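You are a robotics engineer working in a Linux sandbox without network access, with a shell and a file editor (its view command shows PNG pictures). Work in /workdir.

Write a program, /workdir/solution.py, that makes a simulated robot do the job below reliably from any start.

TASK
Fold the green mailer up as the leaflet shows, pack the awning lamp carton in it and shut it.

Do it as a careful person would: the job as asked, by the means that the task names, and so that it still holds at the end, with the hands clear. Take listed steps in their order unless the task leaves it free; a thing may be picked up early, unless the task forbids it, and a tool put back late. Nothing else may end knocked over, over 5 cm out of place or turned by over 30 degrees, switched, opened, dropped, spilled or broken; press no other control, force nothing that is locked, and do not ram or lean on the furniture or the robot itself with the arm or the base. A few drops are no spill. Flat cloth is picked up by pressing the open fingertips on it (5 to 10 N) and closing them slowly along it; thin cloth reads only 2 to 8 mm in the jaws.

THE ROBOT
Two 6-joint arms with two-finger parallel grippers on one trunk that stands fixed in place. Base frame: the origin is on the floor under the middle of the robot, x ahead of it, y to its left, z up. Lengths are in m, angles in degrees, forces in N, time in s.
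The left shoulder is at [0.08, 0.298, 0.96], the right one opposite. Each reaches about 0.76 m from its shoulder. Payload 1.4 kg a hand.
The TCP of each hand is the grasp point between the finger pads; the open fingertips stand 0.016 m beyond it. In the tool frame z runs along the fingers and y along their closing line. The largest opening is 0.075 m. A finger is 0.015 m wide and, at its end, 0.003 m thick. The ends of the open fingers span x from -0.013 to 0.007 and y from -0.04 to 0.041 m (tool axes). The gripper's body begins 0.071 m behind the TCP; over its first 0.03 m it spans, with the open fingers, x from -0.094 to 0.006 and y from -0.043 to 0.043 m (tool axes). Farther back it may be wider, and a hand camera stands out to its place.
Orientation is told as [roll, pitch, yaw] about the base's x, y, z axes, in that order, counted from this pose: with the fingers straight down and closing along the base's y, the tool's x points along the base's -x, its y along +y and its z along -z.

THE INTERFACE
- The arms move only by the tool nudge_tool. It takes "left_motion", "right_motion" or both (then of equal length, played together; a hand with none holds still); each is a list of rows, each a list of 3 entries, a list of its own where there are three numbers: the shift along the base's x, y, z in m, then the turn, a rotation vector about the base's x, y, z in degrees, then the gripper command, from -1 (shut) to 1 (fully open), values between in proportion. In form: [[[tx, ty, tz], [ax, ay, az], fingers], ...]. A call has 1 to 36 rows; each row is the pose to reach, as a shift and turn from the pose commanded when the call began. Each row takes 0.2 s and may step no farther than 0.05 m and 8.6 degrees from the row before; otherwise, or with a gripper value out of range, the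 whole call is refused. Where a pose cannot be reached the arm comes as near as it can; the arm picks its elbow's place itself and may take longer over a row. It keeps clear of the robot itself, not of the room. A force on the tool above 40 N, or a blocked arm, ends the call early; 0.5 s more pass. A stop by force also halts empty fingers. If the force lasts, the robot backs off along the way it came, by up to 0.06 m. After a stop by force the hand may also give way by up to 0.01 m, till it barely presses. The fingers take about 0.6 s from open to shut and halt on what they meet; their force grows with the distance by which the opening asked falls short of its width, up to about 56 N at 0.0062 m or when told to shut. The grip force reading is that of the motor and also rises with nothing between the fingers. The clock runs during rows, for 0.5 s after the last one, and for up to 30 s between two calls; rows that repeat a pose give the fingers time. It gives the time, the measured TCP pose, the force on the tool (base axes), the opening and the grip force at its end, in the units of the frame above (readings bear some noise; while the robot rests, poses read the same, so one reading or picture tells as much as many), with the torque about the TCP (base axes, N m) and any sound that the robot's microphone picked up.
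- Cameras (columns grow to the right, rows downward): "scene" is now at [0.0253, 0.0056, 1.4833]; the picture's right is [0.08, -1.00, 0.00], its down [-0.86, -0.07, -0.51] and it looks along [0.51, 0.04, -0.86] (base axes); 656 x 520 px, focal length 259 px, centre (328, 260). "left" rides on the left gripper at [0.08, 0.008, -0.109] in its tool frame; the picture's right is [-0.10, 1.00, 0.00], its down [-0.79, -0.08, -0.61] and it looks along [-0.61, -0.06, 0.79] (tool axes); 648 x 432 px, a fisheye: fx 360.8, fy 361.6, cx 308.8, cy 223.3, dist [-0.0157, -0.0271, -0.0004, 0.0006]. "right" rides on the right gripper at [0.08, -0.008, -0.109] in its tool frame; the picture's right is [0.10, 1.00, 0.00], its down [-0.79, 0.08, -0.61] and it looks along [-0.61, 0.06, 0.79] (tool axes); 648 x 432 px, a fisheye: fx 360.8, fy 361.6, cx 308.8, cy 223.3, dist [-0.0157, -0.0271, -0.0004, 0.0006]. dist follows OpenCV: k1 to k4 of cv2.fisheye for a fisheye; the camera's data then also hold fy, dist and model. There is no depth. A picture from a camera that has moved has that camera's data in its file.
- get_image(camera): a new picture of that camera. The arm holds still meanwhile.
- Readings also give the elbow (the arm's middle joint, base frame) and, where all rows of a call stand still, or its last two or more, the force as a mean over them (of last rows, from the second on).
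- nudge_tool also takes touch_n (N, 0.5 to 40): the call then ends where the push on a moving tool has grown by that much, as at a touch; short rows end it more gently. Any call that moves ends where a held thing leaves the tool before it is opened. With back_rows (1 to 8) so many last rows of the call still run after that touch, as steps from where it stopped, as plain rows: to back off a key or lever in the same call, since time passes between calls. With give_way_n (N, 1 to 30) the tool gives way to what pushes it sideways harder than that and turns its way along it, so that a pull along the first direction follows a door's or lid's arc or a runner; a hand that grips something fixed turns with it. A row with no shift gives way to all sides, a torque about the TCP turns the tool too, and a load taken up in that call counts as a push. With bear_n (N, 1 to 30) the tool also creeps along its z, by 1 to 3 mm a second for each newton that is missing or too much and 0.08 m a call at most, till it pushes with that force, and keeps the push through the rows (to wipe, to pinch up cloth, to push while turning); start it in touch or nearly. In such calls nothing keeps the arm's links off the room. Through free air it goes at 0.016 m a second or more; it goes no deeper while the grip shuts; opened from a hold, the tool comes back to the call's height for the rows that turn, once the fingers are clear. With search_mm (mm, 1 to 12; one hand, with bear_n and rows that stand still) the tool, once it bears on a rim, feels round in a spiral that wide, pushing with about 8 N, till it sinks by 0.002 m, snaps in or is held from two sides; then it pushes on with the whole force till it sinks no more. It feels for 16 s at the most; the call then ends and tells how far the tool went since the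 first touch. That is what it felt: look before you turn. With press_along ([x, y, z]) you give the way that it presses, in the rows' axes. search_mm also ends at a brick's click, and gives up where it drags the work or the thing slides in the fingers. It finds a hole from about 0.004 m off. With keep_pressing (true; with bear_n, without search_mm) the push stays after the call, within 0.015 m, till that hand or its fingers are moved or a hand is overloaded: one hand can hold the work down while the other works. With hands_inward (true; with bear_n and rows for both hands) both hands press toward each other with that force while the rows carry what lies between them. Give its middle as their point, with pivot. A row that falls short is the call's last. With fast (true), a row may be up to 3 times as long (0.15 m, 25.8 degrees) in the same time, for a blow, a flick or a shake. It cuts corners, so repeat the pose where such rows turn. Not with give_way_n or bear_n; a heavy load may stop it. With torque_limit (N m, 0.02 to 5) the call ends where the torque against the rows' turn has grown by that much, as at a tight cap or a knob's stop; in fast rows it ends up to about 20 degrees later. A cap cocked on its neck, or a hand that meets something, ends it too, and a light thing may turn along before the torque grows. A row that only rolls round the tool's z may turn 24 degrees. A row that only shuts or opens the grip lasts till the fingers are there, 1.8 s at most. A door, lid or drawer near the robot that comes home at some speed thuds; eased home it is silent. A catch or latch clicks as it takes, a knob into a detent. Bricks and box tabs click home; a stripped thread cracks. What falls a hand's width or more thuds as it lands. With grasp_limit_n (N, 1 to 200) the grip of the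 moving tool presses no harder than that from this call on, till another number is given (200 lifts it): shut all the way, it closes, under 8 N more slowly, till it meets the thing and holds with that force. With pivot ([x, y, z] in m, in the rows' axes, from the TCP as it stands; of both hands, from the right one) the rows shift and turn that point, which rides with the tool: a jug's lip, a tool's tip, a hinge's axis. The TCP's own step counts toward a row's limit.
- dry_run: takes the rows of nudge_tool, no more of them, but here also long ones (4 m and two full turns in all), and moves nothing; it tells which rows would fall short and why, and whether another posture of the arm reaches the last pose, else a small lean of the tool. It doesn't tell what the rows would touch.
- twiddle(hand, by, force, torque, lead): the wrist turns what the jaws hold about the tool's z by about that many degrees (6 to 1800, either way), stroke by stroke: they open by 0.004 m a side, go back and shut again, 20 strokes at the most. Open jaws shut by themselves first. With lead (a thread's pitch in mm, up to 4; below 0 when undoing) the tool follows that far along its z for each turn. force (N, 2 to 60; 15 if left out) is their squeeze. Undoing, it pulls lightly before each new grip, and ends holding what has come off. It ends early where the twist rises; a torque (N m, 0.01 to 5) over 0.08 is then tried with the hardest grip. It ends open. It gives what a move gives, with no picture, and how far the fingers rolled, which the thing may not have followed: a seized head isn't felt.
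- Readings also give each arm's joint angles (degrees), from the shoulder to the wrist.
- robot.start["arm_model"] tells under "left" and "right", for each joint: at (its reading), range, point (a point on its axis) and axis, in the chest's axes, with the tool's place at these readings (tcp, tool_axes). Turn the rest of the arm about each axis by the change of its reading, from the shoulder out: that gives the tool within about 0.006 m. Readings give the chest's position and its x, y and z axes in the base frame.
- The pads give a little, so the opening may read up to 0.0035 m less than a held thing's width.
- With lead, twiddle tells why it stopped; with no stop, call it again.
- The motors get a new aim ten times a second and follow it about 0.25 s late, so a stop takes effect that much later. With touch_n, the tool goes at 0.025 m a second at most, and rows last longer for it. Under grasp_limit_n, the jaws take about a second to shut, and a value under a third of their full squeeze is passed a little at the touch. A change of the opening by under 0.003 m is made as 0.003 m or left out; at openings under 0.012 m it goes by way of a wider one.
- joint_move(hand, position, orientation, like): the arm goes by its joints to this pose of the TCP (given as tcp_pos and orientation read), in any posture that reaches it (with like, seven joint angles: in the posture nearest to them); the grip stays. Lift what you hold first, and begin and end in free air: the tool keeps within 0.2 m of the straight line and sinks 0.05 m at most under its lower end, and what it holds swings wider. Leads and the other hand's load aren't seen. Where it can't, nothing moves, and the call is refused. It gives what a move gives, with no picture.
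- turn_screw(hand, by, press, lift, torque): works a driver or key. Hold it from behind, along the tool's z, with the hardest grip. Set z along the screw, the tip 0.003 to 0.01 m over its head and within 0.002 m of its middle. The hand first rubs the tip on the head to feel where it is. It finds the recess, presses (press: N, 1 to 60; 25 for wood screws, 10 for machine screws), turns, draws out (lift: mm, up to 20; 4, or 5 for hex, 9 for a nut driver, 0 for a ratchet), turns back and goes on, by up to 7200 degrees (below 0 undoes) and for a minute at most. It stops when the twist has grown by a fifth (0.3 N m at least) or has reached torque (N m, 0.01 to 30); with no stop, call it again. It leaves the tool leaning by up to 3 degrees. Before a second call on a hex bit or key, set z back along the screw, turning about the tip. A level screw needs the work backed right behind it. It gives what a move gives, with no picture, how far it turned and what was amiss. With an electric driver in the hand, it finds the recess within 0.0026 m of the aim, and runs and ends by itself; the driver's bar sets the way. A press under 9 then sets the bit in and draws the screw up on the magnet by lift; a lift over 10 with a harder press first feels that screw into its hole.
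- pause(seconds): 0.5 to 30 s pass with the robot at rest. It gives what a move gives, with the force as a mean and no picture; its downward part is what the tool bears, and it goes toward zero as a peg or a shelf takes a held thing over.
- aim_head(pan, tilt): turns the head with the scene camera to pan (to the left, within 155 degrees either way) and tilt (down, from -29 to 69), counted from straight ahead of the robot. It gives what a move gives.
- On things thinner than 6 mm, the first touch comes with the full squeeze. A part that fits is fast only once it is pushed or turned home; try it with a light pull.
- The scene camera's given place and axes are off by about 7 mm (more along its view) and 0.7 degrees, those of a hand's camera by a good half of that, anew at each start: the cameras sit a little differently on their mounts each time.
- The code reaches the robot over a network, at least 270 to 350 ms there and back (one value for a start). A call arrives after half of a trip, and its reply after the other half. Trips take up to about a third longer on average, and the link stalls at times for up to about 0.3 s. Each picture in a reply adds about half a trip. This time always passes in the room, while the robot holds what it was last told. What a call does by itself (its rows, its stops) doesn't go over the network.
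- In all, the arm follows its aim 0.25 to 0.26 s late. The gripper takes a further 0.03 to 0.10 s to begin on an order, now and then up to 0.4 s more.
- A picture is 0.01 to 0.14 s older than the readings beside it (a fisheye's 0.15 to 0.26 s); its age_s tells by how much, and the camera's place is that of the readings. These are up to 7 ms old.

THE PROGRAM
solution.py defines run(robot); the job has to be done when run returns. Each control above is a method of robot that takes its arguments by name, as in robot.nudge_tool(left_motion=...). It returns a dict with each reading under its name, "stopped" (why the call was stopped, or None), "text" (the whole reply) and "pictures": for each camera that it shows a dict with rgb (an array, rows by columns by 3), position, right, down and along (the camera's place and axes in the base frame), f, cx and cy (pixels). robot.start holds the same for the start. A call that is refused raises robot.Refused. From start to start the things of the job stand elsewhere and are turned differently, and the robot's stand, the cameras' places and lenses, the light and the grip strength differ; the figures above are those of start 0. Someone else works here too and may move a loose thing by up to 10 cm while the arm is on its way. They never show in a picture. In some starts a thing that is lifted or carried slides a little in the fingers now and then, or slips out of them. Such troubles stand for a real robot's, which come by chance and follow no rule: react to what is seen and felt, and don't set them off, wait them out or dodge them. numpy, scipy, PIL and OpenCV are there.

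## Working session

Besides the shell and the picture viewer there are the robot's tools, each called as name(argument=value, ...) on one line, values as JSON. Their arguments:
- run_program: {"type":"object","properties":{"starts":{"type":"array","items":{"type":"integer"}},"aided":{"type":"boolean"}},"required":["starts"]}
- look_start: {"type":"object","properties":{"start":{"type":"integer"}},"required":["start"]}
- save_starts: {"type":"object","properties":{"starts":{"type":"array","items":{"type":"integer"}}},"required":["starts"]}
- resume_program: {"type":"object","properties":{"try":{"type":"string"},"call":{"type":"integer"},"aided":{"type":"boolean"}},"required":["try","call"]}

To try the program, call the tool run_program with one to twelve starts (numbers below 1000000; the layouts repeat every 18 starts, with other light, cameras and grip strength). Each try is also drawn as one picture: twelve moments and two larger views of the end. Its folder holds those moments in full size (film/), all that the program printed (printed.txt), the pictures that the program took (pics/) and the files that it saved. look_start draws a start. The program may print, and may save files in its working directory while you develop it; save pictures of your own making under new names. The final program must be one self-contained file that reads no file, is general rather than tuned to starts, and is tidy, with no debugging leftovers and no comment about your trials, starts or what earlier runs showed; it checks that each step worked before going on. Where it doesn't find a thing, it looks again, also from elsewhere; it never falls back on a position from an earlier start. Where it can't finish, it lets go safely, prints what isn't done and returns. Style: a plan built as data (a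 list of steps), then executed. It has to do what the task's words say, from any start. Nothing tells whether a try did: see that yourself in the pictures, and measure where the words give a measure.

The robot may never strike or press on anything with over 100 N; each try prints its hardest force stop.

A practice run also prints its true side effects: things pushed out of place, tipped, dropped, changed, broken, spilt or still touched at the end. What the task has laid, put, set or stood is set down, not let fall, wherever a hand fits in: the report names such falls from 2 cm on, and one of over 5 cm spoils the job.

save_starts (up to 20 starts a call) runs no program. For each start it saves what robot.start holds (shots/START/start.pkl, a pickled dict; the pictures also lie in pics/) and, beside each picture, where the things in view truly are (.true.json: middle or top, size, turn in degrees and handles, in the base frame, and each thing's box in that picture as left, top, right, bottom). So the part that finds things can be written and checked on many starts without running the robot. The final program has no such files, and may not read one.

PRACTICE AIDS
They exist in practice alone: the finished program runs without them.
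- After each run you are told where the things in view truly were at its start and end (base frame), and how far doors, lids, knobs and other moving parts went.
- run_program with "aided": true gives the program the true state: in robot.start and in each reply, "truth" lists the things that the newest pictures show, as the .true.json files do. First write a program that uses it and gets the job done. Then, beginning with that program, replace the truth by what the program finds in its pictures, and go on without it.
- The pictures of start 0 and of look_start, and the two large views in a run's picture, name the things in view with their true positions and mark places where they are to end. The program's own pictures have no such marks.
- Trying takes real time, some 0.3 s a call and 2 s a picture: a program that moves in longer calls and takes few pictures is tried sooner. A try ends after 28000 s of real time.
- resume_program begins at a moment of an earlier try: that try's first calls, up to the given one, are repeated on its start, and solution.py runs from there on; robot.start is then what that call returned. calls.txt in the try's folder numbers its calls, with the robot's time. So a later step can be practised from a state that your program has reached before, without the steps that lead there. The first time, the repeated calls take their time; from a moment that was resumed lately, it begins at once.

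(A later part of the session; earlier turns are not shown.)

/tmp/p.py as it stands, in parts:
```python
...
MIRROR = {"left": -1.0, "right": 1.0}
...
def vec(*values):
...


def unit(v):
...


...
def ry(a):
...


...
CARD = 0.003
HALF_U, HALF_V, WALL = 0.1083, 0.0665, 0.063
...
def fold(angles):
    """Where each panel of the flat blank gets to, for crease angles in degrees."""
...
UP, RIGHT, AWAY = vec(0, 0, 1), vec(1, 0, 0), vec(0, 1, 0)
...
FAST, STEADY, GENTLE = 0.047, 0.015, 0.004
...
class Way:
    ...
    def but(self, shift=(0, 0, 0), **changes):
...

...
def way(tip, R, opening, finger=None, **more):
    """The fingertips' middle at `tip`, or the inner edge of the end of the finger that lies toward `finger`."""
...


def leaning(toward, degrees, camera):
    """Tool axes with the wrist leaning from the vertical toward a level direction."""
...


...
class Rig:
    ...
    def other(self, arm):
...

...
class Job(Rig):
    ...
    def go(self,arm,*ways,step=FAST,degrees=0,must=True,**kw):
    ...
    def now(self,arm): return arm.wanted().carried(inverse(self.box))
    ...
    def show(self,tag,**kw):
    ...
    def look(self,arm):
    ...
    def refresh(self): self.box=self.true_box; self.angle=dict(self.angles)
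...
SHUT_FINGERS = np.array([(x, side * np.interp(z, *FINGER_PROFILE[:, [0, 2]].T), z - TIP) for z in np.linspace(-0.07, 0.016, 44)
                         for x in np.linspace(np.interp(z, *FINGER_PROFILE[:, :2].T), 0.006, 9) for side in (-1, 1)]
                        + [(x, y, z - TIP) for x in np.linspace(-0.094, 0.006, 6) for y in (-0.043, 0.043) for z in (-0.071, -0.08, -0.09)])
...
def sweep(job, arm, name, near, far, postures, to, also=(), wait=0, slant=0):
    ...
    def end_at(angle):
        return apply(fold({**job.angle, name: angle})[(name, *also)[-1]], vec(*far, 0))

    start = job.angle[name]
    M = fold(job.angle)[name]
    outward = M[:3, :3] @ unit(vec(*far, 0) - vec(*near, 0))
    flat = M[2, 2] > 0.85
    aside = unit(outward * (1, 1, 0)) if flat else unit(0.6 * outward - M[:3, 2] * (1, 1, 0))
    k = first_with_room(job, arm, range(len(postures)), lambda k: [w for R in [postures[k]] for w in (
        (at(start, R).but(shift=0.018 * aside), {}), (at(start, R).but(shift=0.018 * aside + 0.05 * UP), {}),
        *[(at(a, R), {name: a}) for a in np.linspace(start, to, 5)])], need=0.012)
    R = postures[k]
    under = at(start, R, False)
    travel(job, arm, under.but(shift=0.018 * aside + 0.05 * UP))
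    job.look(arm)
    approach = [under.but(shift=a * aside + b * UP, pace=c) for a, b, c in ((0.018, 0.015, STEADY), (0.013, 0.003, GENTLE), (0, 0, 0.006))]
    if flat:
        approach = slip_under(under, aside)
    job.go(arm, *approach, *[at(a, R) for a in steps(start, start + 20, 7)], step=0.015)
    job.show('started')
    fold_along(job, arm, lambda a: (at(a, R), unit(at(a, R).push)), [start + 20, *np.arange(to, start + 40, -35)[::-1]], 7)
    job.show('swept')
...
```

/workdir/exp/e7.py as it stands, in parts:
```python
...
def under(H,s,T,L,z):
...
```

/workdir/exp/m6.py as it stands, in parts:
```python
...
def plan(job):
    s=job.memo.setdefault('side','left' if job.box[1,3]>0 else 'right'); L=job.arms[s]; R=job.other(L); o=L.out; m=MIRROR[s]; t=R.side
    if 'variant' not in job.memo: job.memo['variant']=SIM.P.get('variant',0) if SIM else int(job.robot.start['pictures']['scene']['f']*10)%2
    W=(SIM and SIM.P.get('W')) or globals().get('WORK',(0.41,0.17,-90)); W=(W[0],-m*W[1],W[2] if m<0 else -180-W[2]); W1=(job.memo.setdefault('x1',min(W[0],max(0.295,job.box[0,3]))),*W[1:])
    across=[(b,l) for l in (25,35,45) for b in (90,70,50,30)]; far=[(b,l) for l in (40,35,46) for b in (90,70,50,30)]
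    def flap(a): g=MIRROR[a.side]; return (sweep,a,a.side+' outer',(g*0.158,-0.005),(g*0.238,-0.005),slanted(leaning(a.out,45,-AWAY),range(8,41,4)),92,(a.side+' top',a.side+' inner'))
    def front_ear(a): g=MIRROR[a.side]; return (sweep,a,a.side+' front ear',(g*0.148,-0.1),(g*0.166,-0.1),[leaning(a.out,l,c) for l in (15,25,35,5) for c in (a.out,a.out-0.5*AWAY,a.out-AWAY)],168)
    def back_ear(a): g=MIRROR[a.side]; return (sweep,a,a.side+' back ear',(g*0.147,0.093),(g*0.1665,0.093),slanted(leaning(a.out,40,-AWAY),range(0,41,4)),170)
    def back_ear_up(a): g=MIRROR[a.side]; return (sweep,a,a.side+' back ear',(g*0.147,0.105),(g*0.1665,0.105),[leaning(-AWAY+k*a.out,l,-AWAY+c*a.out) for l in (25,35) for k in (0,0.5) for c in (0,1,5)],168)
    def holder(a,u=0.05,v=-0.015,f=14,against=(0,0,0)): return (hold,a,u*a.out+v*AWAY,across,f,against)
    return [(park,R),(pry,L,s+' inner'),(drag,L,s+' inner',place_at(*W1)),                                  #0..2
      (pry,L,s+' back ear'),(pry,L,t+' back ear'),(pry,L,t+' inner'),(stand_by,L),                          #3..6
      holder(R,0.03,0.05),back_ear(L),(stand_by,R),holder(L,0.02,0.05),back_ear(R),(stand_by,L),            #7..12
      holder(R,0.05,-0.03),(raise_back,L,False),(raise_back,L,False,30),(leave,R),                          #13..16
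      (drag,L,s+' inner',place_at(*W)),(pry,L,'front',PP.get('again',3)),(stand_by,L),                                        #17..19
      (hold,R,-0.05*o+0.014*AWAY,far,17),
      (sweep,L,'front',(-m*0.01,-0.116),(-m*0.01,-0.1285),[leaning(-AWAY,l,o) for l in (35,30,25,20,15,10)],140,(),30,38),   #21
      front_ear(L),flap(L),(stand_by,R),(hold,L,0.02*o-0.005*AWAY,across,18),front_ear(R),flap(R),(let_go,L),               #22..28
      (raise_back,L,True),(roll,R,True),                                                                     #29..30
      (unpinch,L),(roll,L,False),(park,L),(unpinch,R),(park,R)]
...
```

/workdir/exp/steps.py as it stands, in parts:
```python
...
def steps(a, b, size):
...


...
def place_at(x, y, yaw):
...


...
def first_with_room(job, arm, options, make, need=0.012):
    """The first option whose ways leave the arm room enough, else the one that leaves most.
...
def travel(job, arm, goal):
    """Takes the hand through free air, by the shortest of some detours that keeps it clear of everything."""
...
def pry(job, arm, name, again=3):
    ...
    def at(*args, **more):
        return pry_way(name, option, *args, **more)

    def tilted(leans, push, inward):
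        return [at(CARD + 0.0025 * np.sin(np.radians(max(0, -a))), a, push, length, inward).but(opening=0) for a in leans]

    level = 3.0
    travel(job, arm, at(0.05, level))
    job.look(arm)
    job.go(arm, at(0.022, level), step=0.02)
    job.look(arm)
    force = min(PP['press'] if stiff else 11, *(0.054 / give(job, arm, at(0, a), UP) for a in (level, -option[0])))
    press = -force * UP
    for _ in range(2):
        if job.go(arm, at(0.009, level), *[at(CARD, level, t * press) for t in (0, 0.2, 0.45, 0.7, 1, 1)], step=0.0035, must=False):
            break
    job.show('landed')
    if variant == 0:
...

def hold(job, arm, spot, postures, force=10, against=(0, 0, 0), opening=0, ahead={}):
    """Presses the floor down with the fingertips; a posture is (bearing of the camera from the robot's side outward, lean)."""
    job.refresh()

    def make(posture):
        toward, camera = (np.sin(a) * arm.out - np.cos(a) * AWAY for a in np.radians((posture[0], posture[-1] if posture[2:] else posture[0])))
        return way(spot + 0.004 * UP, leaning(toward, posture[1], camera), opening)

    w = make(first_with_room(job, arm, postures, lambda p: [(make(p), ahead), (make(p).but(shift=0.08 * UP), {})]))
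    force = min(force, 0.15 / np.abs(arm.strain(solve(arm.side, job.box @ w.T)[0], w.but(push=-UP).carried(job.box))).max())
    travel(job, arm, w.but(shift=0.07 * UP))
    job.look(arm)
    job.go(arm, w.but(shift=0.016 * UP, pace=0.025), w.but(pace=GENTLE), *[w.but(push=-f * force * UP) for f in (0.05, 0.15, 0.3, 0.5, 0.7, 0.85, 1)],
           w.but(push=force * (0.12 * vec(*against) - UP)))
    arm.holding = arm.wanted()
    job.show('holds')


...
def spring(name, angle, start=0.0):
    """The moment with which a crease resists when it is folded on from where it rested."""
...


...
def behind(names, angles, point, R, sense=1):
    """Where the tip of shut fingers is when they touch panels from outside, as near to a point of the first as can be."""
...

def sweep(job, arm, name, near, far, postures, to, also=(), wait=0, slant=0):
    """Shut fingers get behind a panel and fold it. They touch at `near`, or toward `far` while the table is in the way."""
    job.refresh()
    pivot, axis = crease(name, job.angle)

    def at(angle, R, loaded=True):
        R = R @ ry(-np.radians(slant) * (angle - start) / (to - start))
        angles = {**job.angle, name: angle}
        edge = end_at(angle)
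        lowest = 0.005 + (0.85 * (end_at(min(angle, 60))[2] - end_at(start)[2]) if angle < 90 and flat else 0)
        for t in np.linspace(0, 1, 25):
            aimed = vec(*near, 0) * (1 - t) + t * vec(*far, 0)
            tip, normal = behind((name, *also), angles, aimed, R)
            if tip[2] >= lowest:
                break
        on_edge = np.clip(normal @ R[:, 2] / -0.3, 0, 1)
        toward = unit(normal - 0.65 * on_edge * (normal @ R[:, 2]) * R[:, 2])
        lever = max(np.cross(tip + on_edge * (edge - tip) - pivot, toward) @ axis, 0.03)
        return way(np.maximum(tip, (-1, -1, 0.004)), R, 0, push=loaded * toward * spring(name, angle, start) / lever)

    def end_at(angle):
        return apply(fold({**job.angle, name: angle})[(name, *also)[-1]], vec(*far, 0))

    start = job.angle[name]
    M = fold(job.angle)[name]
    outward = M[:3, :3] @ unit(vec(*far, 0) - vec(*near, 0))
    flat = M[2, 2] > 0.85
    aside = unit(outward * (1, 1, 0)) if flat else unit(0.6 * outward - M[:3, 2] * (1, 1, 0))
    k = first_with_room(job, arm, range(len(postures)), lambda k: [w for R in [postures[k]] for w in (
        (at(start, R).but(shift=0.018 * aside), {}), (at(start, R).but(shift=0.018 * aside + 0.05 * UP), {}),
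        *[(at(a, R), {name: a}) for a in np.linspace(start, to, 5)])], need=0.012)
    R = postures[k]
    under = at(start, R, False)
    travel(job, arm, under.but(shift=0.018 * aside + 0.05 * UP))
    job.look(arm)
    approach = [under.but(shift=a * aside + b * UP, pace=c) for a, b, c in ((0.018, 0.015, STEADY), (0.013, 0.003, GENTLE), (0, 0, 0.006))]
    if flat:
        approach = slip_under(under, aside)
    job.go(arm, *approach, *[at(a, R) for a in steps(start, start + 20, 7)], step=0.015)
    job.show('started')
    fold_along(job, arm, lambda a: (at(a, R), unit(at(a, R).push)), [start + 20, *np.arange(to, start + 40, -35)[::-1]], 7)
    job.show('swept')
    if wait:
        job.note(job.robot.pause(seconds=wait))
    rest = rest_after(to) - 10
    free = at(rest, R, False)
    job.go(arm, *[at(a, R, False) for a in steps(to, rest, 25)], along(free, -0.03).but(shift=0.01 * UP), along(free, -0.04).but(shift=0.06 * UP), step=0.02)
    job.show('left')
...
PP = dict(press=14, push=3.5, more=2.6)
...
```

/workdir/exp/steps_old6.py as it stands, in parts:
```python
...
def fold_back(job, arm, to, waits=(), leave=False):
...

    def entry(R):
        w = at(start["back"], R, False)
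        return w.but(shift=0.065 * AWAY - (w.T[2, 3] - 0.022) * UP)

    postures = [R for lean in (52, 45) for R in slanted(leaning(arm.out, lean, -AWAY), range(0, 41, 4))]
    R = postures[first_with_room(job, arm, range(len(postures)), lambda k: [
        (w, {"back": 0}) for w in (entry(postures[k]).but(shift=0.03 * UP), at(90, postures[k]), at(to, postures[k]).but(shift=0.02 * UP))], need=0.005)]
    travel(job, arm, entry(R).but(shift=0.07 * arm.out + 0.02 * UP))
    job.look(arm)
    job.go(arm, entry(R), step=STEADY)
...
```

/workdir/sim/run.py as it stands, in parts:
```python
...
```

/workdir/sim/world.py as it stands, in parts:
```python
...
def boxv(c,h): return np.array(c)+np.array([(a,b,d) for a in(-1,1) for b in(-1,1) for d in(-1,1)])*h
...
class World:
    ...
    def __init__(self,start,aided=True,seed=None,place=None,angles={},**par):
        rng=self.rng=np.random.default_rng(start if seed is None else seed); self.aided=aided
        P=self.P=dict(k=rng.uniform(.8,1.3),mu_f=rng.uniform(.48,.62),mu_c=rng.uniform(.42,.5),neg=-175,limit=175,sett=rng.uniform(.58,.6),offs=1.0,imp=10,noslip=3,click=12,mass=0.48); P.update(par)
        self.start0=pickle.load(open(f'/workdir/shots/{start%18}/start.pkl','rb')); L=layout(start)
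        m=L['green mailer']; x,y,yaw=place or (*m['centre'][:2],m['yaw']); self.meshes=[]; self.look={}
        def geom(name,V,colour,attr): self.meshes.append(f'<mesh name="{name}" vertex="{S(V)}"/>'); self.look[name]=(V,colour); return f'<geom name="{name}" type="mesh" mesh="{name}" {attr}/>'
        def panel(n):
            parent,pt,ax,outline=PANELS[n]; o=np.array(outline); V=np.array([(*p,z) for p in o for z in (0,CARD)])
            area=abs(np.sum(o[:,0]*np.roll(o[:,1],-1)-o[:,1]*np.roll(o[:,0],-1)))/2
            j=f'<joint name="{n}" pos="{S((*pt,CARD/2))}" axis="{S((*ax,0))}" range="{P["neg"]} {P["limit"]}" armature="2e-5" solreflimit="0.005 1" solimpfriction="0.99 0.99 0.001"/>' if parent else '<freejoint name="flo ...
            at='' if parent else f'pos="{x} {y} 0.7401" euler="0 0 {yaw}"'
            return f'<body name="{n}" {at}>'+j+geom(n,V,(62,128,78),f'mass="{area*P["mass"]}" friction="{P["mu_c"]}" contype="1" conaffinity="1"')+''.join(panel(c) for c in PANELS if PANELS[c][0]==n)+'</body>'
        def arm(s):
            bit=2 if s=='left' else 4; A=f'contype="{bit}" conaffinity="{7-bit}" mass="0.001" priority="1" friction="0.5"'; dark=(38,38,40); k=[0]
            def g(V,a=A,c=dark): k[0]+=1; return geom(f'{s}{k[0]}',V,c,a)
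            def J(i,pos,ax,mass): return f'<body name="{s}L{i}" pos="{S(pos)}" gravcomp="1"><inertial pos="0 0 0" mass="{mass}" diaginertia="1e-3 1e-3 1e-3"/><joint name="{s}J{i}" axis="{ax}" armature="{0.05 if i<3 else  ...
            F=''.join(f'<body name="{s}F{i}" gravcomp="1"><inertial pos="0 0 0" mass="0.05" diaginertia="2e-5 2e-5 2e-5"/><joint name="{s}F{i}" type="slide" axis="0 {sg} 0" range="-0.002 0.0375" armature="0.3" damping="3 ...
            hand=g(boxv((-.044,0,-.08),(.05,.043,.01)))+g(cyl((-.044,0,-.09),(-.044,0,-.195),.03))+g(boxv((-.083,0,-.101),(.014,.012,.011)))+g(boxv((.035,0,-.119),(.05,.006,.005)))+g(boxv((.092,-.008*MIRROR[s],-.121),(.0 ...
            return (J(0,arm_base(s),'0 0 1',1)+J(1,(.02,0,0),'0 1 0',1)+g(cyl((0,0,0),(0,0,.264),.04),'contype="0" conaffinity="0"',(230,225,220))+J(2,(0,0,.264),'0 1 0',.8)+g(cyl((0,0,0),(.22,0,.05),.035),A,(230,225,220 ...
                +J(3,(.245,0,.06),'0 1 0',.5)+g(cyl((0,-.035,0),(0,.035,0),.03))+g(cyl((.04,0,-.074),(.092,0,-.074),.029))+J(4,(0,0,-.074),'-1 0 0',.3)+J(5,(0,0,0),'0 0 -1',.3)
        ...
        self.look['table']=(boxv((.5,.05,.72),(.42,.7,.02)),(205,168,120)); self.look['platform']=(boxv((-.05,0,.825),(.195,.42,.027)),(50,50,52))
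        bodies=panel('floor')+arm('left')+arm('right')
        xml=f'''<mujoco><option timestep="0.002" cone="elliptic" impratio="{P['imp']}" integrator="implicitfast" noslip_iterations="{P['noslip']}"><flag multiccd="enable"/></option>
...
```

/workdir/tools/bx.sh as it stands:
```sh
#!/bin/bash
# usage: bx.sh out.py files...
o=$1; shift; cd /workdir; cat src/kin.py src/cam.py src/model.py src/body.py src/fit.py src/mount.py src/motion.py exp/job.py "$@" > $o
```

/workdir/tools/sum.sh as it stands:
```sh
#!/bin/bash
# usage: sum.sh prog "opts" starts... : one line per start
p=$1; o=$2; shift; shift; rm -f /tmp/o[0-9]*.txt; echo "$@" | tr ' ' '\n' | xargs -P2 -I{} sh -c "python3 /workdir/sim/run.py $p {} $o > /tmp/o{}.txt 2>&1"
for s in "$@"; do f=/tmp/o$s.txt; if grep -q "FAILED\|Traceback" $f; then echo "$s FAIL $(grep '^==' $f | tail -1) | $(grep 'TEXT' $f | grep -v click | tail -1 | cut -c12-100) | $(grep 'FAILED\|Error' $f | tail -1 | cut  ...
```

```bash
cd /workdir
cp exp/steps.py exp/steps_c13.py
python3 - <<'E'
import re
s=open('sim/world.py').read()
s=s.replace("        bodies=panel('floor')","""        foot={**{k:.62 for k in (5,6,8,9,11,14)},10:.64,**{k:.66 for k in (7,12,13,16)},1:2}.get(start%18,.73); self.foot=foot
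        things+=geom('leaflet',boxv((.002,0,.15),(.002,.3,.15))@ry(np.radians(30)).T+(foot,.2,.74),(235,235,228),'friction="0.4" contype="1" conaffinity="7"')
        bodies=panel('floor')""")
open('sim/world.py','w').write(s)
s=open('exp/steps.py').read()
s=s.replace('''def sweep(job, arm, name, near, far, postures, to, also=(), wait=0, slant=0):
    """Shut fingers get behind a panel and fold it. They touch at `near`, or toward `far` while the table is in the way."""''','''def rock(job, arm, degrees=14):
    """Presses the raised lid down a little, so that the blank rocks on its back crease and the front comes off the table."""

    def at(spot, R, sunk):
        angles = {**job.angle, "back": job.angle["back"] - sunk}
        return way(behind(["lid"], angles, vec(*spot, CARD), R, -1)[0], R, 0)

    options = [((u * MIRROR[arm.side], v), leaning(toward, lean, toward)) for v in (0.17, 0.15) for u in (0.05, 0.03) for lean in (25, 35, 45)
               for toward in (unit(arm.out - AWAY), unit(0.5 * arm.out - AWAY))]
    option = options[first_with_room(job, arm, range(len(options)), lambda k: [
        (at(*options[k], sunk), {"back": job.angle["back"] - max(0, sunk)}) for sunk in (-25, 0, degrees)])]
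    travel(job, arm, at(*option, -25))
    job.look(arm)
    job.go(arm, *[at(*option, sunk) for sunk in steps(-25, degrees, 4)], step=0.008)
    job.show('rocked')
    return [at(*option, sunk) for sunk in steps(degrees, -20, 4)]


def sweep(job, arm, name, near, far, postures, to, also=(), wait=0, slant=0, holder=None):
    """Shut fingers get behind a panel and fold it. They touch at `near`, or toward `far` while the table is in the way."""''')
s=s.replace("spring(name, angle, start) / lever)","spring(name, angle, job.angle[name]) / lever)")
s=s.replace('''    start = job.angle[name]
    M = fold(job.angle)[name]
    outward''','''    start = PP.get('entry', 24) if holder else job.angle[name]
    M = fold({**job.angle, name: start})[name]
    outward''')
s=s.replace('''        (at(start, R).but(shift=0.018 * aside), {}), (at(start, R).but(shift=0.018 * aside + 0.05 * UP), {}),''','''        (at(start, R).but(shift=away * aside), {}), (at(start, R).but(shift=away * aside + 0.05 * UP), {}),''')
s=s.replace("    flat = M[2, 2] > 0.85\n","    flat, away = M[2, 2] > 0.85, 0.028 if holder else 0.018\n")
s=s.replace('''    travel(job, arm, under.but(shift=0.018 * aside + 0.05 * UP))
    job.look(arm)
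    approach''','''    travel(job, arm, under.but(shift=away * aside + 0.05 * UP))
    job.look(arm)
    approach''')
s=s.replace('''    job.go(arm, *approach, *[at(a, R) for a in steps(start, start + 20, 7)], step=0.015)
    job.show('started')''','''    if holder:
        back_up = rock(job, job.other(arm))
        job.go(arm, under.but(shift=away * aside + 0.008 * UP), under.but(shift=0.006 * UP, pace=0.008), under.but(shift=-0.002 * UP, pace=GENTLE),
               *[under.but(shift=-0.002 * UP, push=-t * (5 * UP + 1.5 * aside)) for t in (0.3, 0.7, 1)], step=0.015)
        job.show('under')
        job.go(job.other(arm), *back_up, step=0.008)
        hold(job, job.other(arm), *holder, look=False)
        approach = [job.now(arm).toward(at(start, R), t) for t in (0.3, 0.6, 1)]
    job.go(arm, *approach, *[at(a, R) for a in steps(start, start + 20, 7)], step=0.015)
    job.show('started')''')
s=s.replace('''opening=0, ahead={}):
    """Presses the floor down with the fingertips; a posture is (bearing of the camera from the robot's side outward, lean)."""
    job.refresh()
''','''opening=0, ahead={}, look=True):
    """Presses the floor down with the fingertips; a posture is (bearing of the camera from the robot's side outward, lean)."""
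    if look:
        job.refresh()
''')
s=s.replace('''    job.look(arm)
    job.go(arm, w.but(shift=0.016 * UP, pace=0.025),''','''    if look:
        job.look(arm)
    job.go(arm, w.but(shift=0.016 * UP, pace=0.025 if look else 0.008),''')
open('exp/steps.py','w').write(s)
s=open('exp/m6.py').read()
s=s.replace("""(drag,L,s+' inner',place_at(*W)),(pry,L,'front',PP.get('again',3)),(stand_by,L),                                        #17..19
      (hold,R,-0.05*o+0.014*AWAY,far,17),
      (sweep,L,'front',(-m*0.01,-0.116),(-m*0.01,-0.1285),[leaning(-AWAY,l,o) for l in (35,30,25,20,15,10)],140,(),30,38),   #21
      front_ear(L),flap(L),(stand_by,R),(hold,L,0.02*o-0.005*AWAY,across,18),front_ear(R),flap(R),(let_go,L),               #22..28
      (raise_back,L,True),(roll,R,True),                                                                     #29..30""","""(drag,L,s+' inner',place_at(*W)),                                        #17
      (sweep,L,'front',(m*0.02,-0.116),(m*0.02,-0.1285),[leaning(-AWAY,l,o) for l in (35,30,25,20,15,10)],140,(),30,38,(-0.05*o+0.014*AWAY,far,17)),   #18
      front_ear(L),flap(L),(stand_by,R),(hold,L,0.02*o-0.005*AWAY,across,18),front_ear(R),flap(R),(let_go,L),               #19..25
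      (raise_back,L,True),(roll,R,True),                                                                     #26..27""")
open('exp/m6.py','w').write(s)
E
cat sim/states.json | tr '}' '\n' | cut -c1-400; grep -n "def behind" -A10 exp/steps.py
```

```text
{"1": {"back": 48, "front": 16, "left back ear": 80, "right back ear": 92
, "2": {"back": 48, "front": 74, "left back ear": 80, "right back ear": 92
, "64": {"back": 48, "front": 64, "left back ear": 80, "right back ear": 92, "left front ear": 90, "right front ear": 90, "right inner": 14, "left inner": 14
, "74": {"back": 48, "front": 74, "left back ear": 80, "right back ear": 92, "left front ear": 90, "right front ear": 90, "right inner": 14, "left inner": 14
, "84": {"back": 48, "front": 84, "left back ear": 80, "right back ear": 92, "left front ear": 90, "right front ear": 90, "right inner": 14, "left inner": 14
, "r": {"back": 90, "front": 90, "left back ear": 90, "right back ear": 90, "left front ear": 90, "right front ear": 90, "right outer": 30, "right top": 52, "right inner": 16, "left outer": 30, "left top": 52, "left inner": 16
, "s": {"back": 48, "front": 82, "left back ear": 87, "right back ear": 90, "left front ear": 89, "right front ear": 89, "right inner": 14, "left inner": 14
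, "w": {"left wing": 92, "right wing": 92, "left inner": 18, "right inner": 16
, "z": {"left wing": 92, "right wing": 92, "left inner": 18, "right inner": 16, "back": 30, "lid": -5
, "f": {"back": 44, "left back ear": 90, "right back ear": 91, "left inner": 20, "right inner": 16
, "p": {"back": 44, "front": 80, "left back ear": 90, "right back ear": 91, "left front ear": 90, "right front ear": 88, "left outer": 24, "left top": 28, "left inner": 24, "right outer": 20, "right top": 29, "right inner": 25

222:def behind(names, angles, point, R, sense=1):
223-    """Where the tip of shut fingers is when they touch panels from outside, as near to a point of the first as can be."""
224-    placed = fold(angles)
225-    tip, normal = apply(placed[names[0]], point), sense * placed[names[0]][:3, 2]
226-    sunk = 0.0
227-    for name in names:
228-        points = apply(inverse(placed[name]), tip + SHUT_FINGERS @ R.T)
229-        sunk = max([sunk, *CARD / 2 + sense * (points[beside(name, points) < 0, 2] - CARD / 2)])
230-    return tip - sunk * normal, normal
231-
232-
```

```bash
cd /workdir; sed -i 's/(m\*0.02,-0.116),(m\*0.02,-0.1285)/(-m*0.01,-0.116),(-m*0.01,-0.1285)/' exp/m6.py; tools/bx.sh /tmp/p.py exp/steps.py exp/m6.py; time python3 sim/run.py /tmp/p.py 7 mu_f=0.5 k=1 st=f place=[.41,.17,-90] range=[18,19] contacts=1 view="dict(eye=(-.5,-.1,.25))" | cut -c1-200
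```

```text
== 18 sweep left front
   option 2 of 6 0.022
   option 4 of 24 0.035
[9] rocked 21s @412,170,-90 tilt(13, 15) l[-2,-156,56]w0 r[50,157,50]w0 back=38 LBE=90 LI=20 RBE=91 RI=16
       floor|table:0.4
[10] under 25s @412,170,-90 tilt(13, 15) l[9,-124,2]w0 r[50,157,50]w0 front=-3
       L1|table:10.8 floor|table:0.4
   option 6 of 12 0.021
[13] holds 34s @412,171,-90 l[11,-124,2]w0 r[48,15,7]w0 front=14
       L1|table:15.1 floor|R4:8.7 floor|R1:8.5 floor|table:6.9 R outer|table:5.6 L outer|table:2.9 front|L4:1.6 front|table:0.8 front|L1:0.7
[14] started 36s @412,171,-90 l[12,-111,29]w0 r[48,15,7]w0 front=42
       floor|R4:8.8 floor|R1:8.6 floor|table:7.0 R outer|table:5.6 L outer|table:3.1 front|L4:2.2 front|L1:0.5
[15] stage 38s @413,172,-91 l[13,-90,47]w0 r[48,15,7]w0 front=67
       floor|R4:8.5 floor|R1:8.1 floor|table:5.8 front|L4:5.6 R outer|table:3.9 L outer|table:2.8
      to 70 short 2.5 model 5.7 gain 1.0 missing 0.4 dq [ 1. -2. -1. -6. -1.  3.] [0.9, -8.5, -7.1]
[16] stage 40s @415,173,-91 l[13,-63,52]w0 r[48,15,7]w0 front=99
       floor|table:11.3 floor|R4:9.1 floor|R1:8.2 front|L4:7.8 R outer|table:5.2 L outer|table:2.4
      to 105 short 4.2 model 7.6 gain 1.05 missing 1.1 dq [ 1.  0. -3. -8. -2.  3.] [-17.2, 0.1, 6.4]
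[17] stage 42s @416,171,-91 l[12,-37,40]w0 r[47,14,7]w0 front=134
       floor|table:17.1 floor|R4:11.7 front|L4:11.0 floor|R1:10.5 R outer|table:7.9 L outer|table:5.7 floor|L front ear:4.4 floor|R front ear:4.4 L front ear|L outer:2.4 R front ear|R outer:2.4
      to 140 short 1.1 model 9.5 gain 1.18 missing 1.1 dq [ 1.  2. -2. -4. -3.  2.] [-16.1, -1.9, 14.2]
[17] swept 42s @416,171,-91 l[12,-37,40]w0 r[47,14,7]w0 
       floor|table:17.1 floor|R4:11.7 front|L4:11.0 floor|R1:10.5 R outer|table:7.9 L outer|table:5.7 floor|L front ear:4.4 floor|R front ear:4.4 L front ear|L outer:2.4 R front ear|R outer:2.4
[19] left 75s @417,171,-91 l[5,-116,141]w0 r[47,13,7]w0 front=80
       floor|R4:9.7 floor|R1:8.6 floor|table:8.4 R outer|table:7.6 L outer|table:2.9

sim 75 real 8 {'k': 1, 'mu_f': 0.5, 'mu_c': 0.48, 'sett': 0.58}
real	0m9.465s
user	0m10.208s
sys	0m0.209s
```

```bash
cd /workdir; sed -i "s/PP.get('entry', 24)/PP.get('entry', 33)/" exp/steps.py; tools/bx.sh /tmp/p.py exp/steps.py exp/m6.py; cat tools/many.sh; for x in .41 .37; do tools/many.sh /tmp/p.py "film=0 err=0.0015 st=f place=[$x,.17,-90] range=[18,19]" "option\|rocked\|under\|holds\|swept\|left\|FAIL\|TEXT\|spare" 5 7 8 | cut -c1-150; done
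```

```text
#!/bin/bash
# usage: many.sh prog "opts" pattern starts... : matching log lines, shortened, on one line
p=$1; o=$2; g=$3; shift; shift; shift; /workdir/tools/sum.sh $p "film=0 $o" "$@" > /tmp/sum.txt
echo "${o##*st=}: ok $(grep -c ' ok ' /tmp/sum.txt)/$# | $(for s in "$@"; do grep -o -m1 "$g" /tmp/o$s.txt | sed 's/.* //' | tr '\n' ' ' ; echo -n ';'; done)"
f place=[.41,.17,-90] range=[18,19]: ok 3/3 | left ;left ;left ;
f place=[.37,.17,-90] range=[18,19]: ok 0/3 | left ;left ;left ;
```

```bash
cd /workdir; cat > tools/mm.sh <<'E'
#!/bin/bash
# usage: mm.sh prog "opts" pattern starts... : matching log lines of each start
p=$1; o=$2; g=$3; shift; shift; shift; /workdir/tools/sum.sh $p "film=0 $o" "$@" > /tmp/sum.txt
for s in "$@"; do echo "-- $s $(grep '^sim' /tmp/o$s.txt)"; grep "$g" /tmp/o$s.txt | cut -c1-${W:-140}; done
E
chmod +x tools/mm.sh; for x in .41 .37; do tools/mm.sh /tmp/p.py "err=0.0015 st=f place=[$x,.17,-90] range=[18,19]" "option\|rocked\|under\|holds\|swept\|] left\|FAIL\|TEXT\|spare" 5 7; done
```

```text
-- 5 sim 74 real 7 {'k': 1.2, 'mu_f': 0.59, 'mu_c': 0.46, 'sett': 0.59}
   option 1 of 6 0.021
   option 4 of 24 0.036
[9] rocked 20s @412,170,-90 tilt(13, 15) l[21,-141,75]w0 r[49,153,54]w0 back=40 lid=4 flap=3 LBE=90 LI=20 RBE=91 RI=16
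[10] under 24s @413,171,-90 tilt(14, 16) l[9,-124,8]w0 r[49,153,54]w0 
   option 2 of 12 0.021
[13] holds 33s @414,173,-90 l[13,-128,4]w0 r[48,12,7]w0 front=10 lid=-1
[17] swept 41s @436,176,-98 l[11,-76,18]w0 r[51,12,7]w0 
[19] left 74s @438,178,-98 l[29,-138,134]w0 r[53,12,7]w0 front=40 RFE=0
-- 7 sim 74 real 6 {'k': 1.11, 'mu_f': 0.61, 'mu_c': 0.48, 'sett': 0.58}
   option 1 of 6 0.021
   option 4 of 24 0.036
[9] rocked 22s @412,170,-90 tilt(14, 16) l[-3,-150,74]w0 r[51,156,50]w0 back=39 LBE=90 LI=20 RBE=91 RI=16
[10] under 25s @412,170,-90 tilt(13, 15) l[10,-123,9]w0 r[51,157,50]w0 front=-3
   option 2 of 12 0.019
[13] holds 35s @413,172,-90 l[13,-127,5]w0 r[49,14,7]w0 front=12
[16] swept 41s @429,165,-96 l[14,-48,46]w0 r[49,14,7]w0 
[18] left 74s @433,161,-96 l[10,-135,139]w0 r[49,13,7]w0 front=72 RFE=9
-- 5 sim 23 real 3 {'k': 1.2, 'mu_f': 0.59, 'mu_c': 0.46, 'sett': 0.59}
   option 5 of 6 0.009
   option 2 of 24 0.032
[9] rocked 21s @372,170,-90 tilt(14, 16) l[22,-147,64]w0 r[49,156,49]w0 back=39 LBE=90 LI=20 RBE=91 RI=16
   TEXT 10 left hand out of reach, approached as far as the arm can: rows 1 (left: the arm would meet the robot's body)
[10] FAILED stopped 22s @372,170,-90 tilt(14, 16) l[22,-147,64]w0 r[49,156,49]w0 
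-- 7 sim 24 real 2 {'k': 1.11, 'mu_f': 0.61, 'mu_c': 0.48, 'sett': 0.58}
   option 5 of 6 0.009
   option 2 of 24 0.032
[9] rocked 23s @372,170,-90 tilt(14, 16) l[-1,-156,66]w0 r[51,157,49]w0 back=39 LBE=90 LI=20 RBE=91 RI=16
   TEXT 10 left hand out of reach, approached as far as the arm can: rows 1 (left: the arm would meet the robot's body)
[10] FAILED stopped 24s @372,170,-90 tilt(14, 16) l[-1,-156,66]w0 r[51,157,49]w0 
```

```bash
cd /workdir; python3 - <<'E'
s=open('exp/steps.py').read()
s=s.replace('''    k = first_with_room(job, arm, range(len(postures)), lambda k: [w for R in [postures[k]] for w in (
        (at(start, R).but(shift=away * aside), {}), (at(start, R).but(shift=away * aside + 0.05 * UP), {}),''','''
    def entry(R):
        if not holder:
            return at(start, R, False)
        tips = [behind([name], {**job.angle, name: start}, vec(near[0], v, 0), R)[0] for v in np.arange(far[1], -HALF_V, 0.001)]
        return way(min(tips, key=lambda tip: abs(tip[2] - 0.004)), R, 0)

    k = first_with_room(job, arm, range(len(postures)), lambda k: [w for R in [postures[k]] for w in (
        (entry(R).but(shift=away * aside), {}), (entry(R).but(shift=away * aside + 0.05 * UP), {}),''')
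s=s.replace("    under = at(start, R, False)\n","    under = entry(R)\n")
open('exp/steps.py','w').write(s)
E
tools/bx.sh /tmp/p.py exp/steps.py exp/m6.py; for x in .41; do tools/mm.sh /tmp/p.py "err=0.0015 st=f place=[$x,.17,-90] range=[18,19]" "option\|rocked\|under\|holds\|stage\|] left\|FAIL\|TEXT\|spare" 5 7 8 9; done
```

```text
-- 5 sim 74 real 8 {'k': 1.2, 'mu_f': 0.59, 'mu_c': 0.46, 'sett': 0.59}
   option 1 of 6 0.015
   option 4 of 24 0.036
[9] rocked 20s @412,170,-90 tilt(13, 15) l[21,-137,63]w0 r[49,153,54]w0 back=40 lid=4 flap=3 LBE=90 LI=20 RBE=91 RI=16
[10] under 24s @413,171,-90 tilt(14, 16) l[7,-117,2]w0 r[49,153,54]w0 
   option 2 of 12 0.021
[13] holds 33s @416,174,-90 l[12,-120,2]w0 r[47,11,7]w0 front=18 lid=-1
[15] stage 38s @427,175,-94 l[15,-85,42]w0 r[48,11,7]w0 front=70 RFE=-7
[16] stage 39s @429,175,-94 l[15,-85,42]w0 r[49,11,7]w0 
[17] stage 41s @437,175,-98 l[10,-76,18]w0 r[50,11,7]w0 front=74 RFE=-3
[19] left 74s @438,177,-98 l[29,-138,134]w0 r[53,11,7]w0 front=40 RFE=0
-- 7 sim 74 real 5 {'k': 1.11, 'mu_f': 0.61, 'mu_c': 0.48, 'sett': 0.58}
   option 1 of 6 0.015
   option 4 of 24 0.036
[9] rocked 22s @412,170,-90 tilt(14, 16) l[-3,-147,63]w0 r[51,156,50]w0 back=39 LBE=90 LI=20 RBE=91 RI=16
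[10] under 25s @413,170,-90 tilt(12, 14) l[10,-117,2]w0 r[51,156,51]w0 
   option 2 of 12 0.018
[13] holds 35s @416,173,-90 l[13,-120,2]w0 r[49,12,7]w0 front=19
[15] stage 39s @423,172,-93 l[16,-71,53]w0 r[50,12,7]w0 front=89 RFE=-17
[16] stage 41s @430,167,-95 l[15,-51,47]w0 r[50,12,7]w0 front=115 RFE=-10
[18] left 74s @433,167,-96 l[16,-134,139]w0 r[49,13,7]w0 front=70 RFE=11
-- 8 sim 72 real 4 {'k': 0.96, 'mu_f': 0.62, 'mu_c': 0.45, 'sett': 0.6}
   option 1 of 6 0.015
   option 4 of 24 0.035
[9] rocked 22s @413,170,-90 tilt(14, 16) l[19,-156,60]w0 r[49,155,54]w0 back=38 lid=6 flap=5 LBE=90 LI=20 RBE=91 RI=16
[10] under 25s @413,171,-90 tilt(13, 15) l[11,-116,2]w0 r[49,155,54]w0 
   option 6 of 12 0.021
[13] holds 35s @417,173,-90 l[15,-119,2]w0 r[48,14,7]w0 front=19 lid=-2
   TEXT 15 left hand out of reach, approached as far as the arm can: rows 1 (the arm would meet the other arm)
[17] left 72s @418,174,-91 l[21,-97,161]w0 r[48,14,7]w0 front=37
-- 9 sim 74 real 5 {'k': 1.24, 'mu_f': 0.52, 'mu_c': 0.47, 'sett': 0.6}
   option 1 of 6 0.015
   option 4 of 24 0.036
[9] rocked 20s @413,170,-90 tilt(15, 17) l[0,-143,63]w0 r[50,151,51]w0 back=40 lid=6 flap=4 LBE=90 LI=20 RBE=91 RI=16
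[10] under 23s @413,171,-90 tilt(15, 17) l[9,-118,2]w0 r[50,151,52]w0 
   option 2 of 12 0.014
[13] holds 33s @415,173,-90 l[12,-120,2]w0 r[48,13,7]w0 front=19 lid=-1
[15] stage 37s @426,174,-94 l[15,-85,43]w0 r[49,13,7]w0 front=72 RFE=-6
[16] stage 38s @427,175,-94 l[15,-84,43]w0 r[50,13,7]w0 
[17] stage 40s @437,176,-98 l[7,-76,16]w0 r[51,11,7]w0 RFE=-2
[19] left 73s @438,178,-99 l[33,-137,140]w0 r[53,11,7]w0 front=41 RFE=0
```

```bash
cd /workdir; python3 - <<'E'
s=open('exp/m6.py').read()
s=s.replace("""      (sweep,L,'front',(-m*0.01,-0.116),(-m*0.01,-0.1285),[leaning(-AWAY,l,o) for l in (35,30,25,20,15,10)],140,(),30,38,(-0.05*o+0.014*AWAY,far,17)),   #18
      front_ear(L),flap(L),(stand_by,R),(hold,L,0.02*o-0.005*AWAY,across,18),front_ear(R),flap(R),(let_go,L),               #19..25
""","""      (sweep,R,'front',(-m*PP.get('su',0.0),-0.119),(-m*PP.get('su',0.0),-0.1285),[leaning(-AWAY,l,-o)@ry(-np.radians(g)) for l in (30,25,20,15) for g in (15,22,30)],140,(),30,PP.get('grow',20),(PP.get('hu',0.015)*o+0.014*AWAY,[(b,l) for l in (15,22,30) for b in (90,110,70)],22)),   #18
      front_ear(R),flap(R),(stand_by,L),(hold,R,-0.05*o-0.005*AWAY,across,14),front_ear(L),flap(L),(let_go,R),               #19..25
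""")
open('exp/m6.py','w').write(s)
s=open('exp/steps.py').read()
s=s.replace("""        return way(min(tips, key=lambda tip: abs(tip[2] - 0.004)), R, 0)
""","""        return way(min(tips, key=lambda tip: abs((tip + SHUT_FINGERS @ R.T)[:, 2].min() - 0.001)), R, 0)
""")
open('exp/steps.py','w').write(s)
E
tools/bx.sh /tmp/p.py exp/steps.py exp/m6.py; for x in .41; do tools/mm.sh /tmp/p.py "err=0.0015 st=f place=[$x,.17,-90] range=[18,19]" "option\|rocked\|under\|holds\|stage\|] left\|FAIL\|TEXT\|spare" 5 7 8 9; done
```

```text
-- 5 sim 67 real 4 {'k': 1.2, 'mu_f': 0.59, 'mu_c': 0.46, 'sett': 0.59}
   option 3 of 12 0.016
[9] rocked 18s @413,170,-90 tilt(14, 16) l[-52,153,50]w0 r[-2,-146,66]w0 back=40 lid=6 flap=4 LBE=90 LI=20 RBE=91 RI=16
[10] under 22s @413,170,-90 tilt(15, 17) l[-52,153,50]w0 r[-1,-120,3]w0 
[13] holds 32s @416,169,-89 l[-15,11,5]w0 r[-4,-123,3]w0 front=18 lid=-1
   TEXT 15 right hand out of reach, approached as far as the arm can: rows 1 (the arm would meet the other arm)
   TEXT 17 right hand out of reach, approached as far as the arm can: rows 1 (the arm would meet the other arm)
[17] FAILED stopped 67s @416,168,-89 l[-16,11,5]w0 r[-5,-109,34]w0 
-- 7 sim 69 real 5 {'k': 1.11, 'mu_f': 0.61, 'mu_c': 0.48, 'sett': 0.58}
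   option 3 of 12 0.016
[9] rocked 20s @412,170,-90 tilt(14, 16) l[-49,156,47]w0 r[6,-152,58]w0 back=39 LBE=90 LI=20 RBE=91 RI=16
[10] under 24s @413,170,-90 tilt(12, 14) l[-49,156,48]w0 r[1,-121,3]w0 
[13] holds 34s @414,169,-89 l[-15,13,5]w0 r[-1,-122,3]w0 front=18
   TEXT 15 right hand out of reach, approached as far as the arm can: rows 1 (the arm would meet the other arm)
   TEXT 17 right hand out of reach, approached as far as the arm can: rows 1 (the arm would meet the other arm)
[17] FAILED stopped 69s @415,169,-89 l[-16,13,5]w0 r[-2,-107,37]w0 
-- 8 sim 69 real 5 {'k': 0.96, 'mu_f': 0.62, 'mu_c': 0.45, 'sett': 0.6}
   option 3 of 12 0.016
[9] rocked 20s @413,170,-90 tilt(15, 17) l[-51,154,49]w0 r[24,-146,51]w0 back=38 lid=8 flap=6 LBE=90 LI=20 RBE=91 RI=16
[10] under 24s @414,170,-90 tilt(16, 19) l[-51,154,49]w0 r[4,-118,3]w0 
[13] holds 34s @417,169,-89 l[-17,12,5]w0 r[0,-121,3]w0 front=20 lid=-1 flap=2
   TEXT 15 right hand out of reach, approached as far as the arm can: rows 2 (the arm would meet the other arm)
   TEXT 17 right hand out of reach, approached as far as the arm can: rows 1 (the arm would meet the other arm)
[17] FAILED stopped 69s @417,167,-89 l[-18,12,5]w0 r[-2,-98,44]w0 
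-- 9 sim 20 real 2 {'k': 1.24, 'mu_f': 0.52, 'mu_c': 0.47, 'sett': 0.6}
   option 3 of 12 0.016
[9] rocked 18s @414,170,-90 tilt(16, 18) l[-51,151,48]w0 r[5,-131,70]w0 back=40 lid=8 flap=5 LBE=90 LI=20 RBE=91 RI=16
   TEXT 10 right hand out of reach, approached as far as the arm can: rows 4 (right: the arm would meet the robot's body)
[10] FAILED stopped 20s @414,170,-90 tilt(17, 19) l[-51,151,48]w0 r[-1,-143,35]w0 
```

```bash
cd /workdir; cat src/body.py; sed -n 60,133p src/kin.py; cat tools/kk.py | head -30
```

```text
# An arm as balls: (frame, centre, radius). Frames: finger (y from the pad's face), tool, wrist link, forearm.
BALLS = [("finger", (0, 0.001, 0.012), 0.007), ("finger", (-0.002, 0.003, -0.009), 0.011),
         ("finger", (-0.034, 0.012, -0.036), 0.012), ("finger", (-0.087, 0.017, -0.062), 0.012),
         ("finger", (0, 0.016, -0.053), 0.012), ("finger", (-0.06, 0.014, -0.05), 0.012),
         ("finger", (-0.016, 0.007, -0.02), 0.01), ("tool", (-0.003, 0.036, -0.075), 0.012),
         ("tool", (-0.003, -0.036, -0.075), 0.012), ("tool", (-0.085, 0.036, -0.08), 0.012),
         ("tool", (-0.085, -0.036, -0.08), 0.012), ("tool", (-0.044, 0, -0.112), 0.033),
         ("tool", (-0.044, 0, -0.168), 0.036), ("tool", (-0.09, 0, -0.102), 0.016), ("tool", (0.012, 0, -0.116), 0.013),
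         ("tool", (0.05, 0, -0.116), 0.013), ("tool", (0.089, 0, -0.12), 0.021), ("wrist", (0.074, 0, 0), 0.036),
         ("wrist", (0.071, 0, 0.025), 0.034), ("wrist", (0.005, 0, 0.072), 0.053), ("forearm", (-0.06, 0, -0.023), 0.035),
         ("forearm", (-0.13, 0, -0.035), 0.038), ("forearm", (-0.2, 0, -0.05), 0.04)]
PLATFORM = vec(-0.3, -0.436, 0.784), vec(0.158, 0.436, 0.865)
BALL_FRAME = np.array([{"wrist": 1, "forearm": 2}.get(f, 0) for f, _, _ in BALLS] + [0] * 7)
BALL_CENTRE = np.array([c for _, c, _ in BALLS] + [vec(*c) * (1, -1, 1) for _, c, _ in BALLS[:7]])
BALL_RADIUS = np.array([r for _, _, r in BALLS + BALLS[:7]])
BALL_SPREAD = np.outer([0.5] * 7 + [0] * (len(BALLS) - 7) + [-0.5] * 7, vec(0, 1, 0))
WORKING = np.where(BALL_SPREAD[:, 1] == 0, 0, np.where(BALL_CENTRE[:, 2] < -0.03, 0.006, 1))


def balls(side, q, opening):
    T, points, _ = chain(side, q)
    frames = np.array([T, pose(rz(q[0]) @ ry(q[1:4].sum()), points[4]), pose(rz(q[0]) @ ry(q[1:3].sum()), points[3])])
    F = frames[BALL_FRAME]
    return np.einsum("nij,nj->ni", F[:, :3, :3], BALL_CENTRE + opening * BALL_SPREAD) + F[:, :3, 3]


def body_clearance(side, centres):
    """Room between an arm's balls and the robot's platform and that arm's own foot."""
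    outside = np.maximum(PLATFORM[0] - centres, centres - PLATFORM[1])
    platform = np.linalg.norm(np.maximum(outside, 0), axis=1) + np.minimum(outside.max(1), 0)
    foot = np.linalg.norm(centres[:, :2] - arm_base(side)[:2], axis=1) - 0.08 + 9 * (centres[:, 2] > 1.03)
    return (np.minimum(platform, foot) - BALL_RADIUS).min()


def arm_clearance(a, b):
    return (np.linalg.norm(a[:, None] - b, axis=2) - BALL_RADIUS[:, None] - BALL_RADIUS).min()
    return np.asarray(points, float) @ T[:3, :3].T + T[:3, 3]


def blend(A, B, t):
    return pose(turn(t * rotvec(B[:3, :3] @ A[:3, :3].T)) @ A[:3, :3], (1 - t) * A[:3, 3] + t * B[:3, 3])


def gap(A, B):
    """Distance and angle between two poses."""
    return np.linalg.norm(A[:3, 3] - B[:3, 3]), np.linalg.norm(rotvec(B[:3, :3] @ A[:3, :3].T))


def arm_base(side):
    return vec(0.06, -0.3 * MIRROR[side], 0.96)


def chain(side, q):
    """Tool pose, and a point on and the direction of each joint's axis."""
    R0 = rz(q[0])
    R1, R2, R3 = R0 @ ry(q[1]), R0 @ ry(q[1] + q[2]), R0 @ ry(q[1] + q[2] + q[3])
    R4 = R3 @ rx(-q[4])
    R5 = R4 @ rz(-q[5]) @ DOWN
    shoulder = arm_base(side) + 0.02 * R0[:, 0]
    elbow = shoulder + UPPER_ARM * R1[:, 2]
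    wrist = elbow + R2 @ vec(0.245, 0, 0.06)
    centre = wrist - WRIST_LINK * R3[:, 2]
    points = np.array([arm_base(side), shoulder, elbow, wrist, centre, centre])
    axes = np.array([R0[:, 2], R0[:, 1], R0[:, 1], R0[:, 1], -R3[:, 0], -R4[:, 2]])
    return pose(R5, centre + R5 @ WRIST_TO_TCP), points, axes


def forward(side, q):
    return chain(side, q)[0]


def jacobian(side, q):
    T, points, axes = chain(side, q)
    return np.vstack([np.cross(axes, T[:3, 3] - points).T, axes.T])


def solve(side, T):
    """Joint angles for a tool pose, and the room (rad) left to the nearest limit; below 0: out of reach."""
    centre = T[:3, 3] - T[:3, :3] @ WRIST_TO_TCP - arm_base(side)
    yaw = np.arctan2(centre[1], centre[0])
    M = rz(-yaw) @ T[:3, :3] @ DOWN
    pitch = np.arctan2(M[0, 2], M[2, 2])
    swing = np.arcsin(np.clip(M[1, 2], -1, 1))
    roll = -np.arctan2(M[1, 0], M[1, 1])
    r = np.hypot(centre[0], centre[1]) - 0.02 + WRIST_LINK * np.sin(pitch)
    h = centre[2] + WRIST_LINK * np.cos(pitch)
    c = (r * r + h * h - UPPER_ARM ** 2 - FOREARM ** 2) / (2 * UPPER_ARM * FOREARM)
    bend = np.arccos(np.clip(c, -1, 1))
    shoulder = np.arctan2(r, h) - np.arctan2(FOREARM * np.sin(bend), UPPER_ARM + FOREARM * np.cos(bend))
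    elbow = bend - np.pi / 2 + FOREARM_BEND
    q = vec(yaw, shoulder, elbow, pitch - shoulder - elbow, swing, roll)
    room = min((q - JOINT_LOW).min(), (JOINT_HIGH - q).min(), bend - 0.25 if c < 1 else 0.75 - c)
    return q, room


def read_pose(reply, side):
    R = Rotation.from_euler("xyz", reply[side + "_orientation"], degrees=True).as_matrix() @ DOWN
    return pose(R, reply[side + "_tcp_pos"])


def read_joints(reply, side):
    a, s = np.radians(reply[side + "_joint angles"]), MIRROR[side]
    return vec(s * a[0], a[1], a[3] - np.pi / 2, a[4] - np.pi / 2, s * (a[5] - np.pi / 2), s * a[6])


def aim(pointing, back):
    """Tool axes: z along `pointing`, x (the camera's side) as near to `back` as can be."""
    z = unit(pointing)
    x = unit(np.asarray(back, float) - np.dot(back, z) * z)
    return np.column_stack([x, np.cross(z, x), z])
"""kinematic scratch: exec this for a fake job"""
import types,pickle,os
os.chdir('/tmp')
for f in ['src/kin','src/cam','src/model','src/body','src/motion','exp/steps']: exec(open(f'/workdir/{f}.py').read())
np.set_printoptions(precision=3,suppress=True,linewidth=170)
start=pickle.load(open('/workdir/shots/7/start.pkl','rb'))
job=Rig(types.SimpleNamespace(start=start)); L,R=job.arms['left'],job.arms['right']; job.angle={n:0. for n in PANELS if n!='floor'}
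for a in (L,R): a.aim=solve(a.side,way(vec(0.2,-0.6*MIRROR[a.side],1.0),leaning(vec(-1,0,0),0,vec(-1,0,0)),0).T)[0]
def parts(arm,w,placed=None):
    q,turning=solve(arm.side,job.box@w.T); c=balls(arm.side,q,w.opening); r=BALL_RADIUS-WORKING; o=job.other(arm)
    return np.degrees(q).round(),np.array([0.15*turning,body_clearance(arm.side,c),(c[:,2]-r-0.74).min(),arm_clearance(c,balls(o.side,o.aim,o.opening)),(card_clearance(placed,apply(inverse(job.box),c))-r).min() if placed else 9])
```

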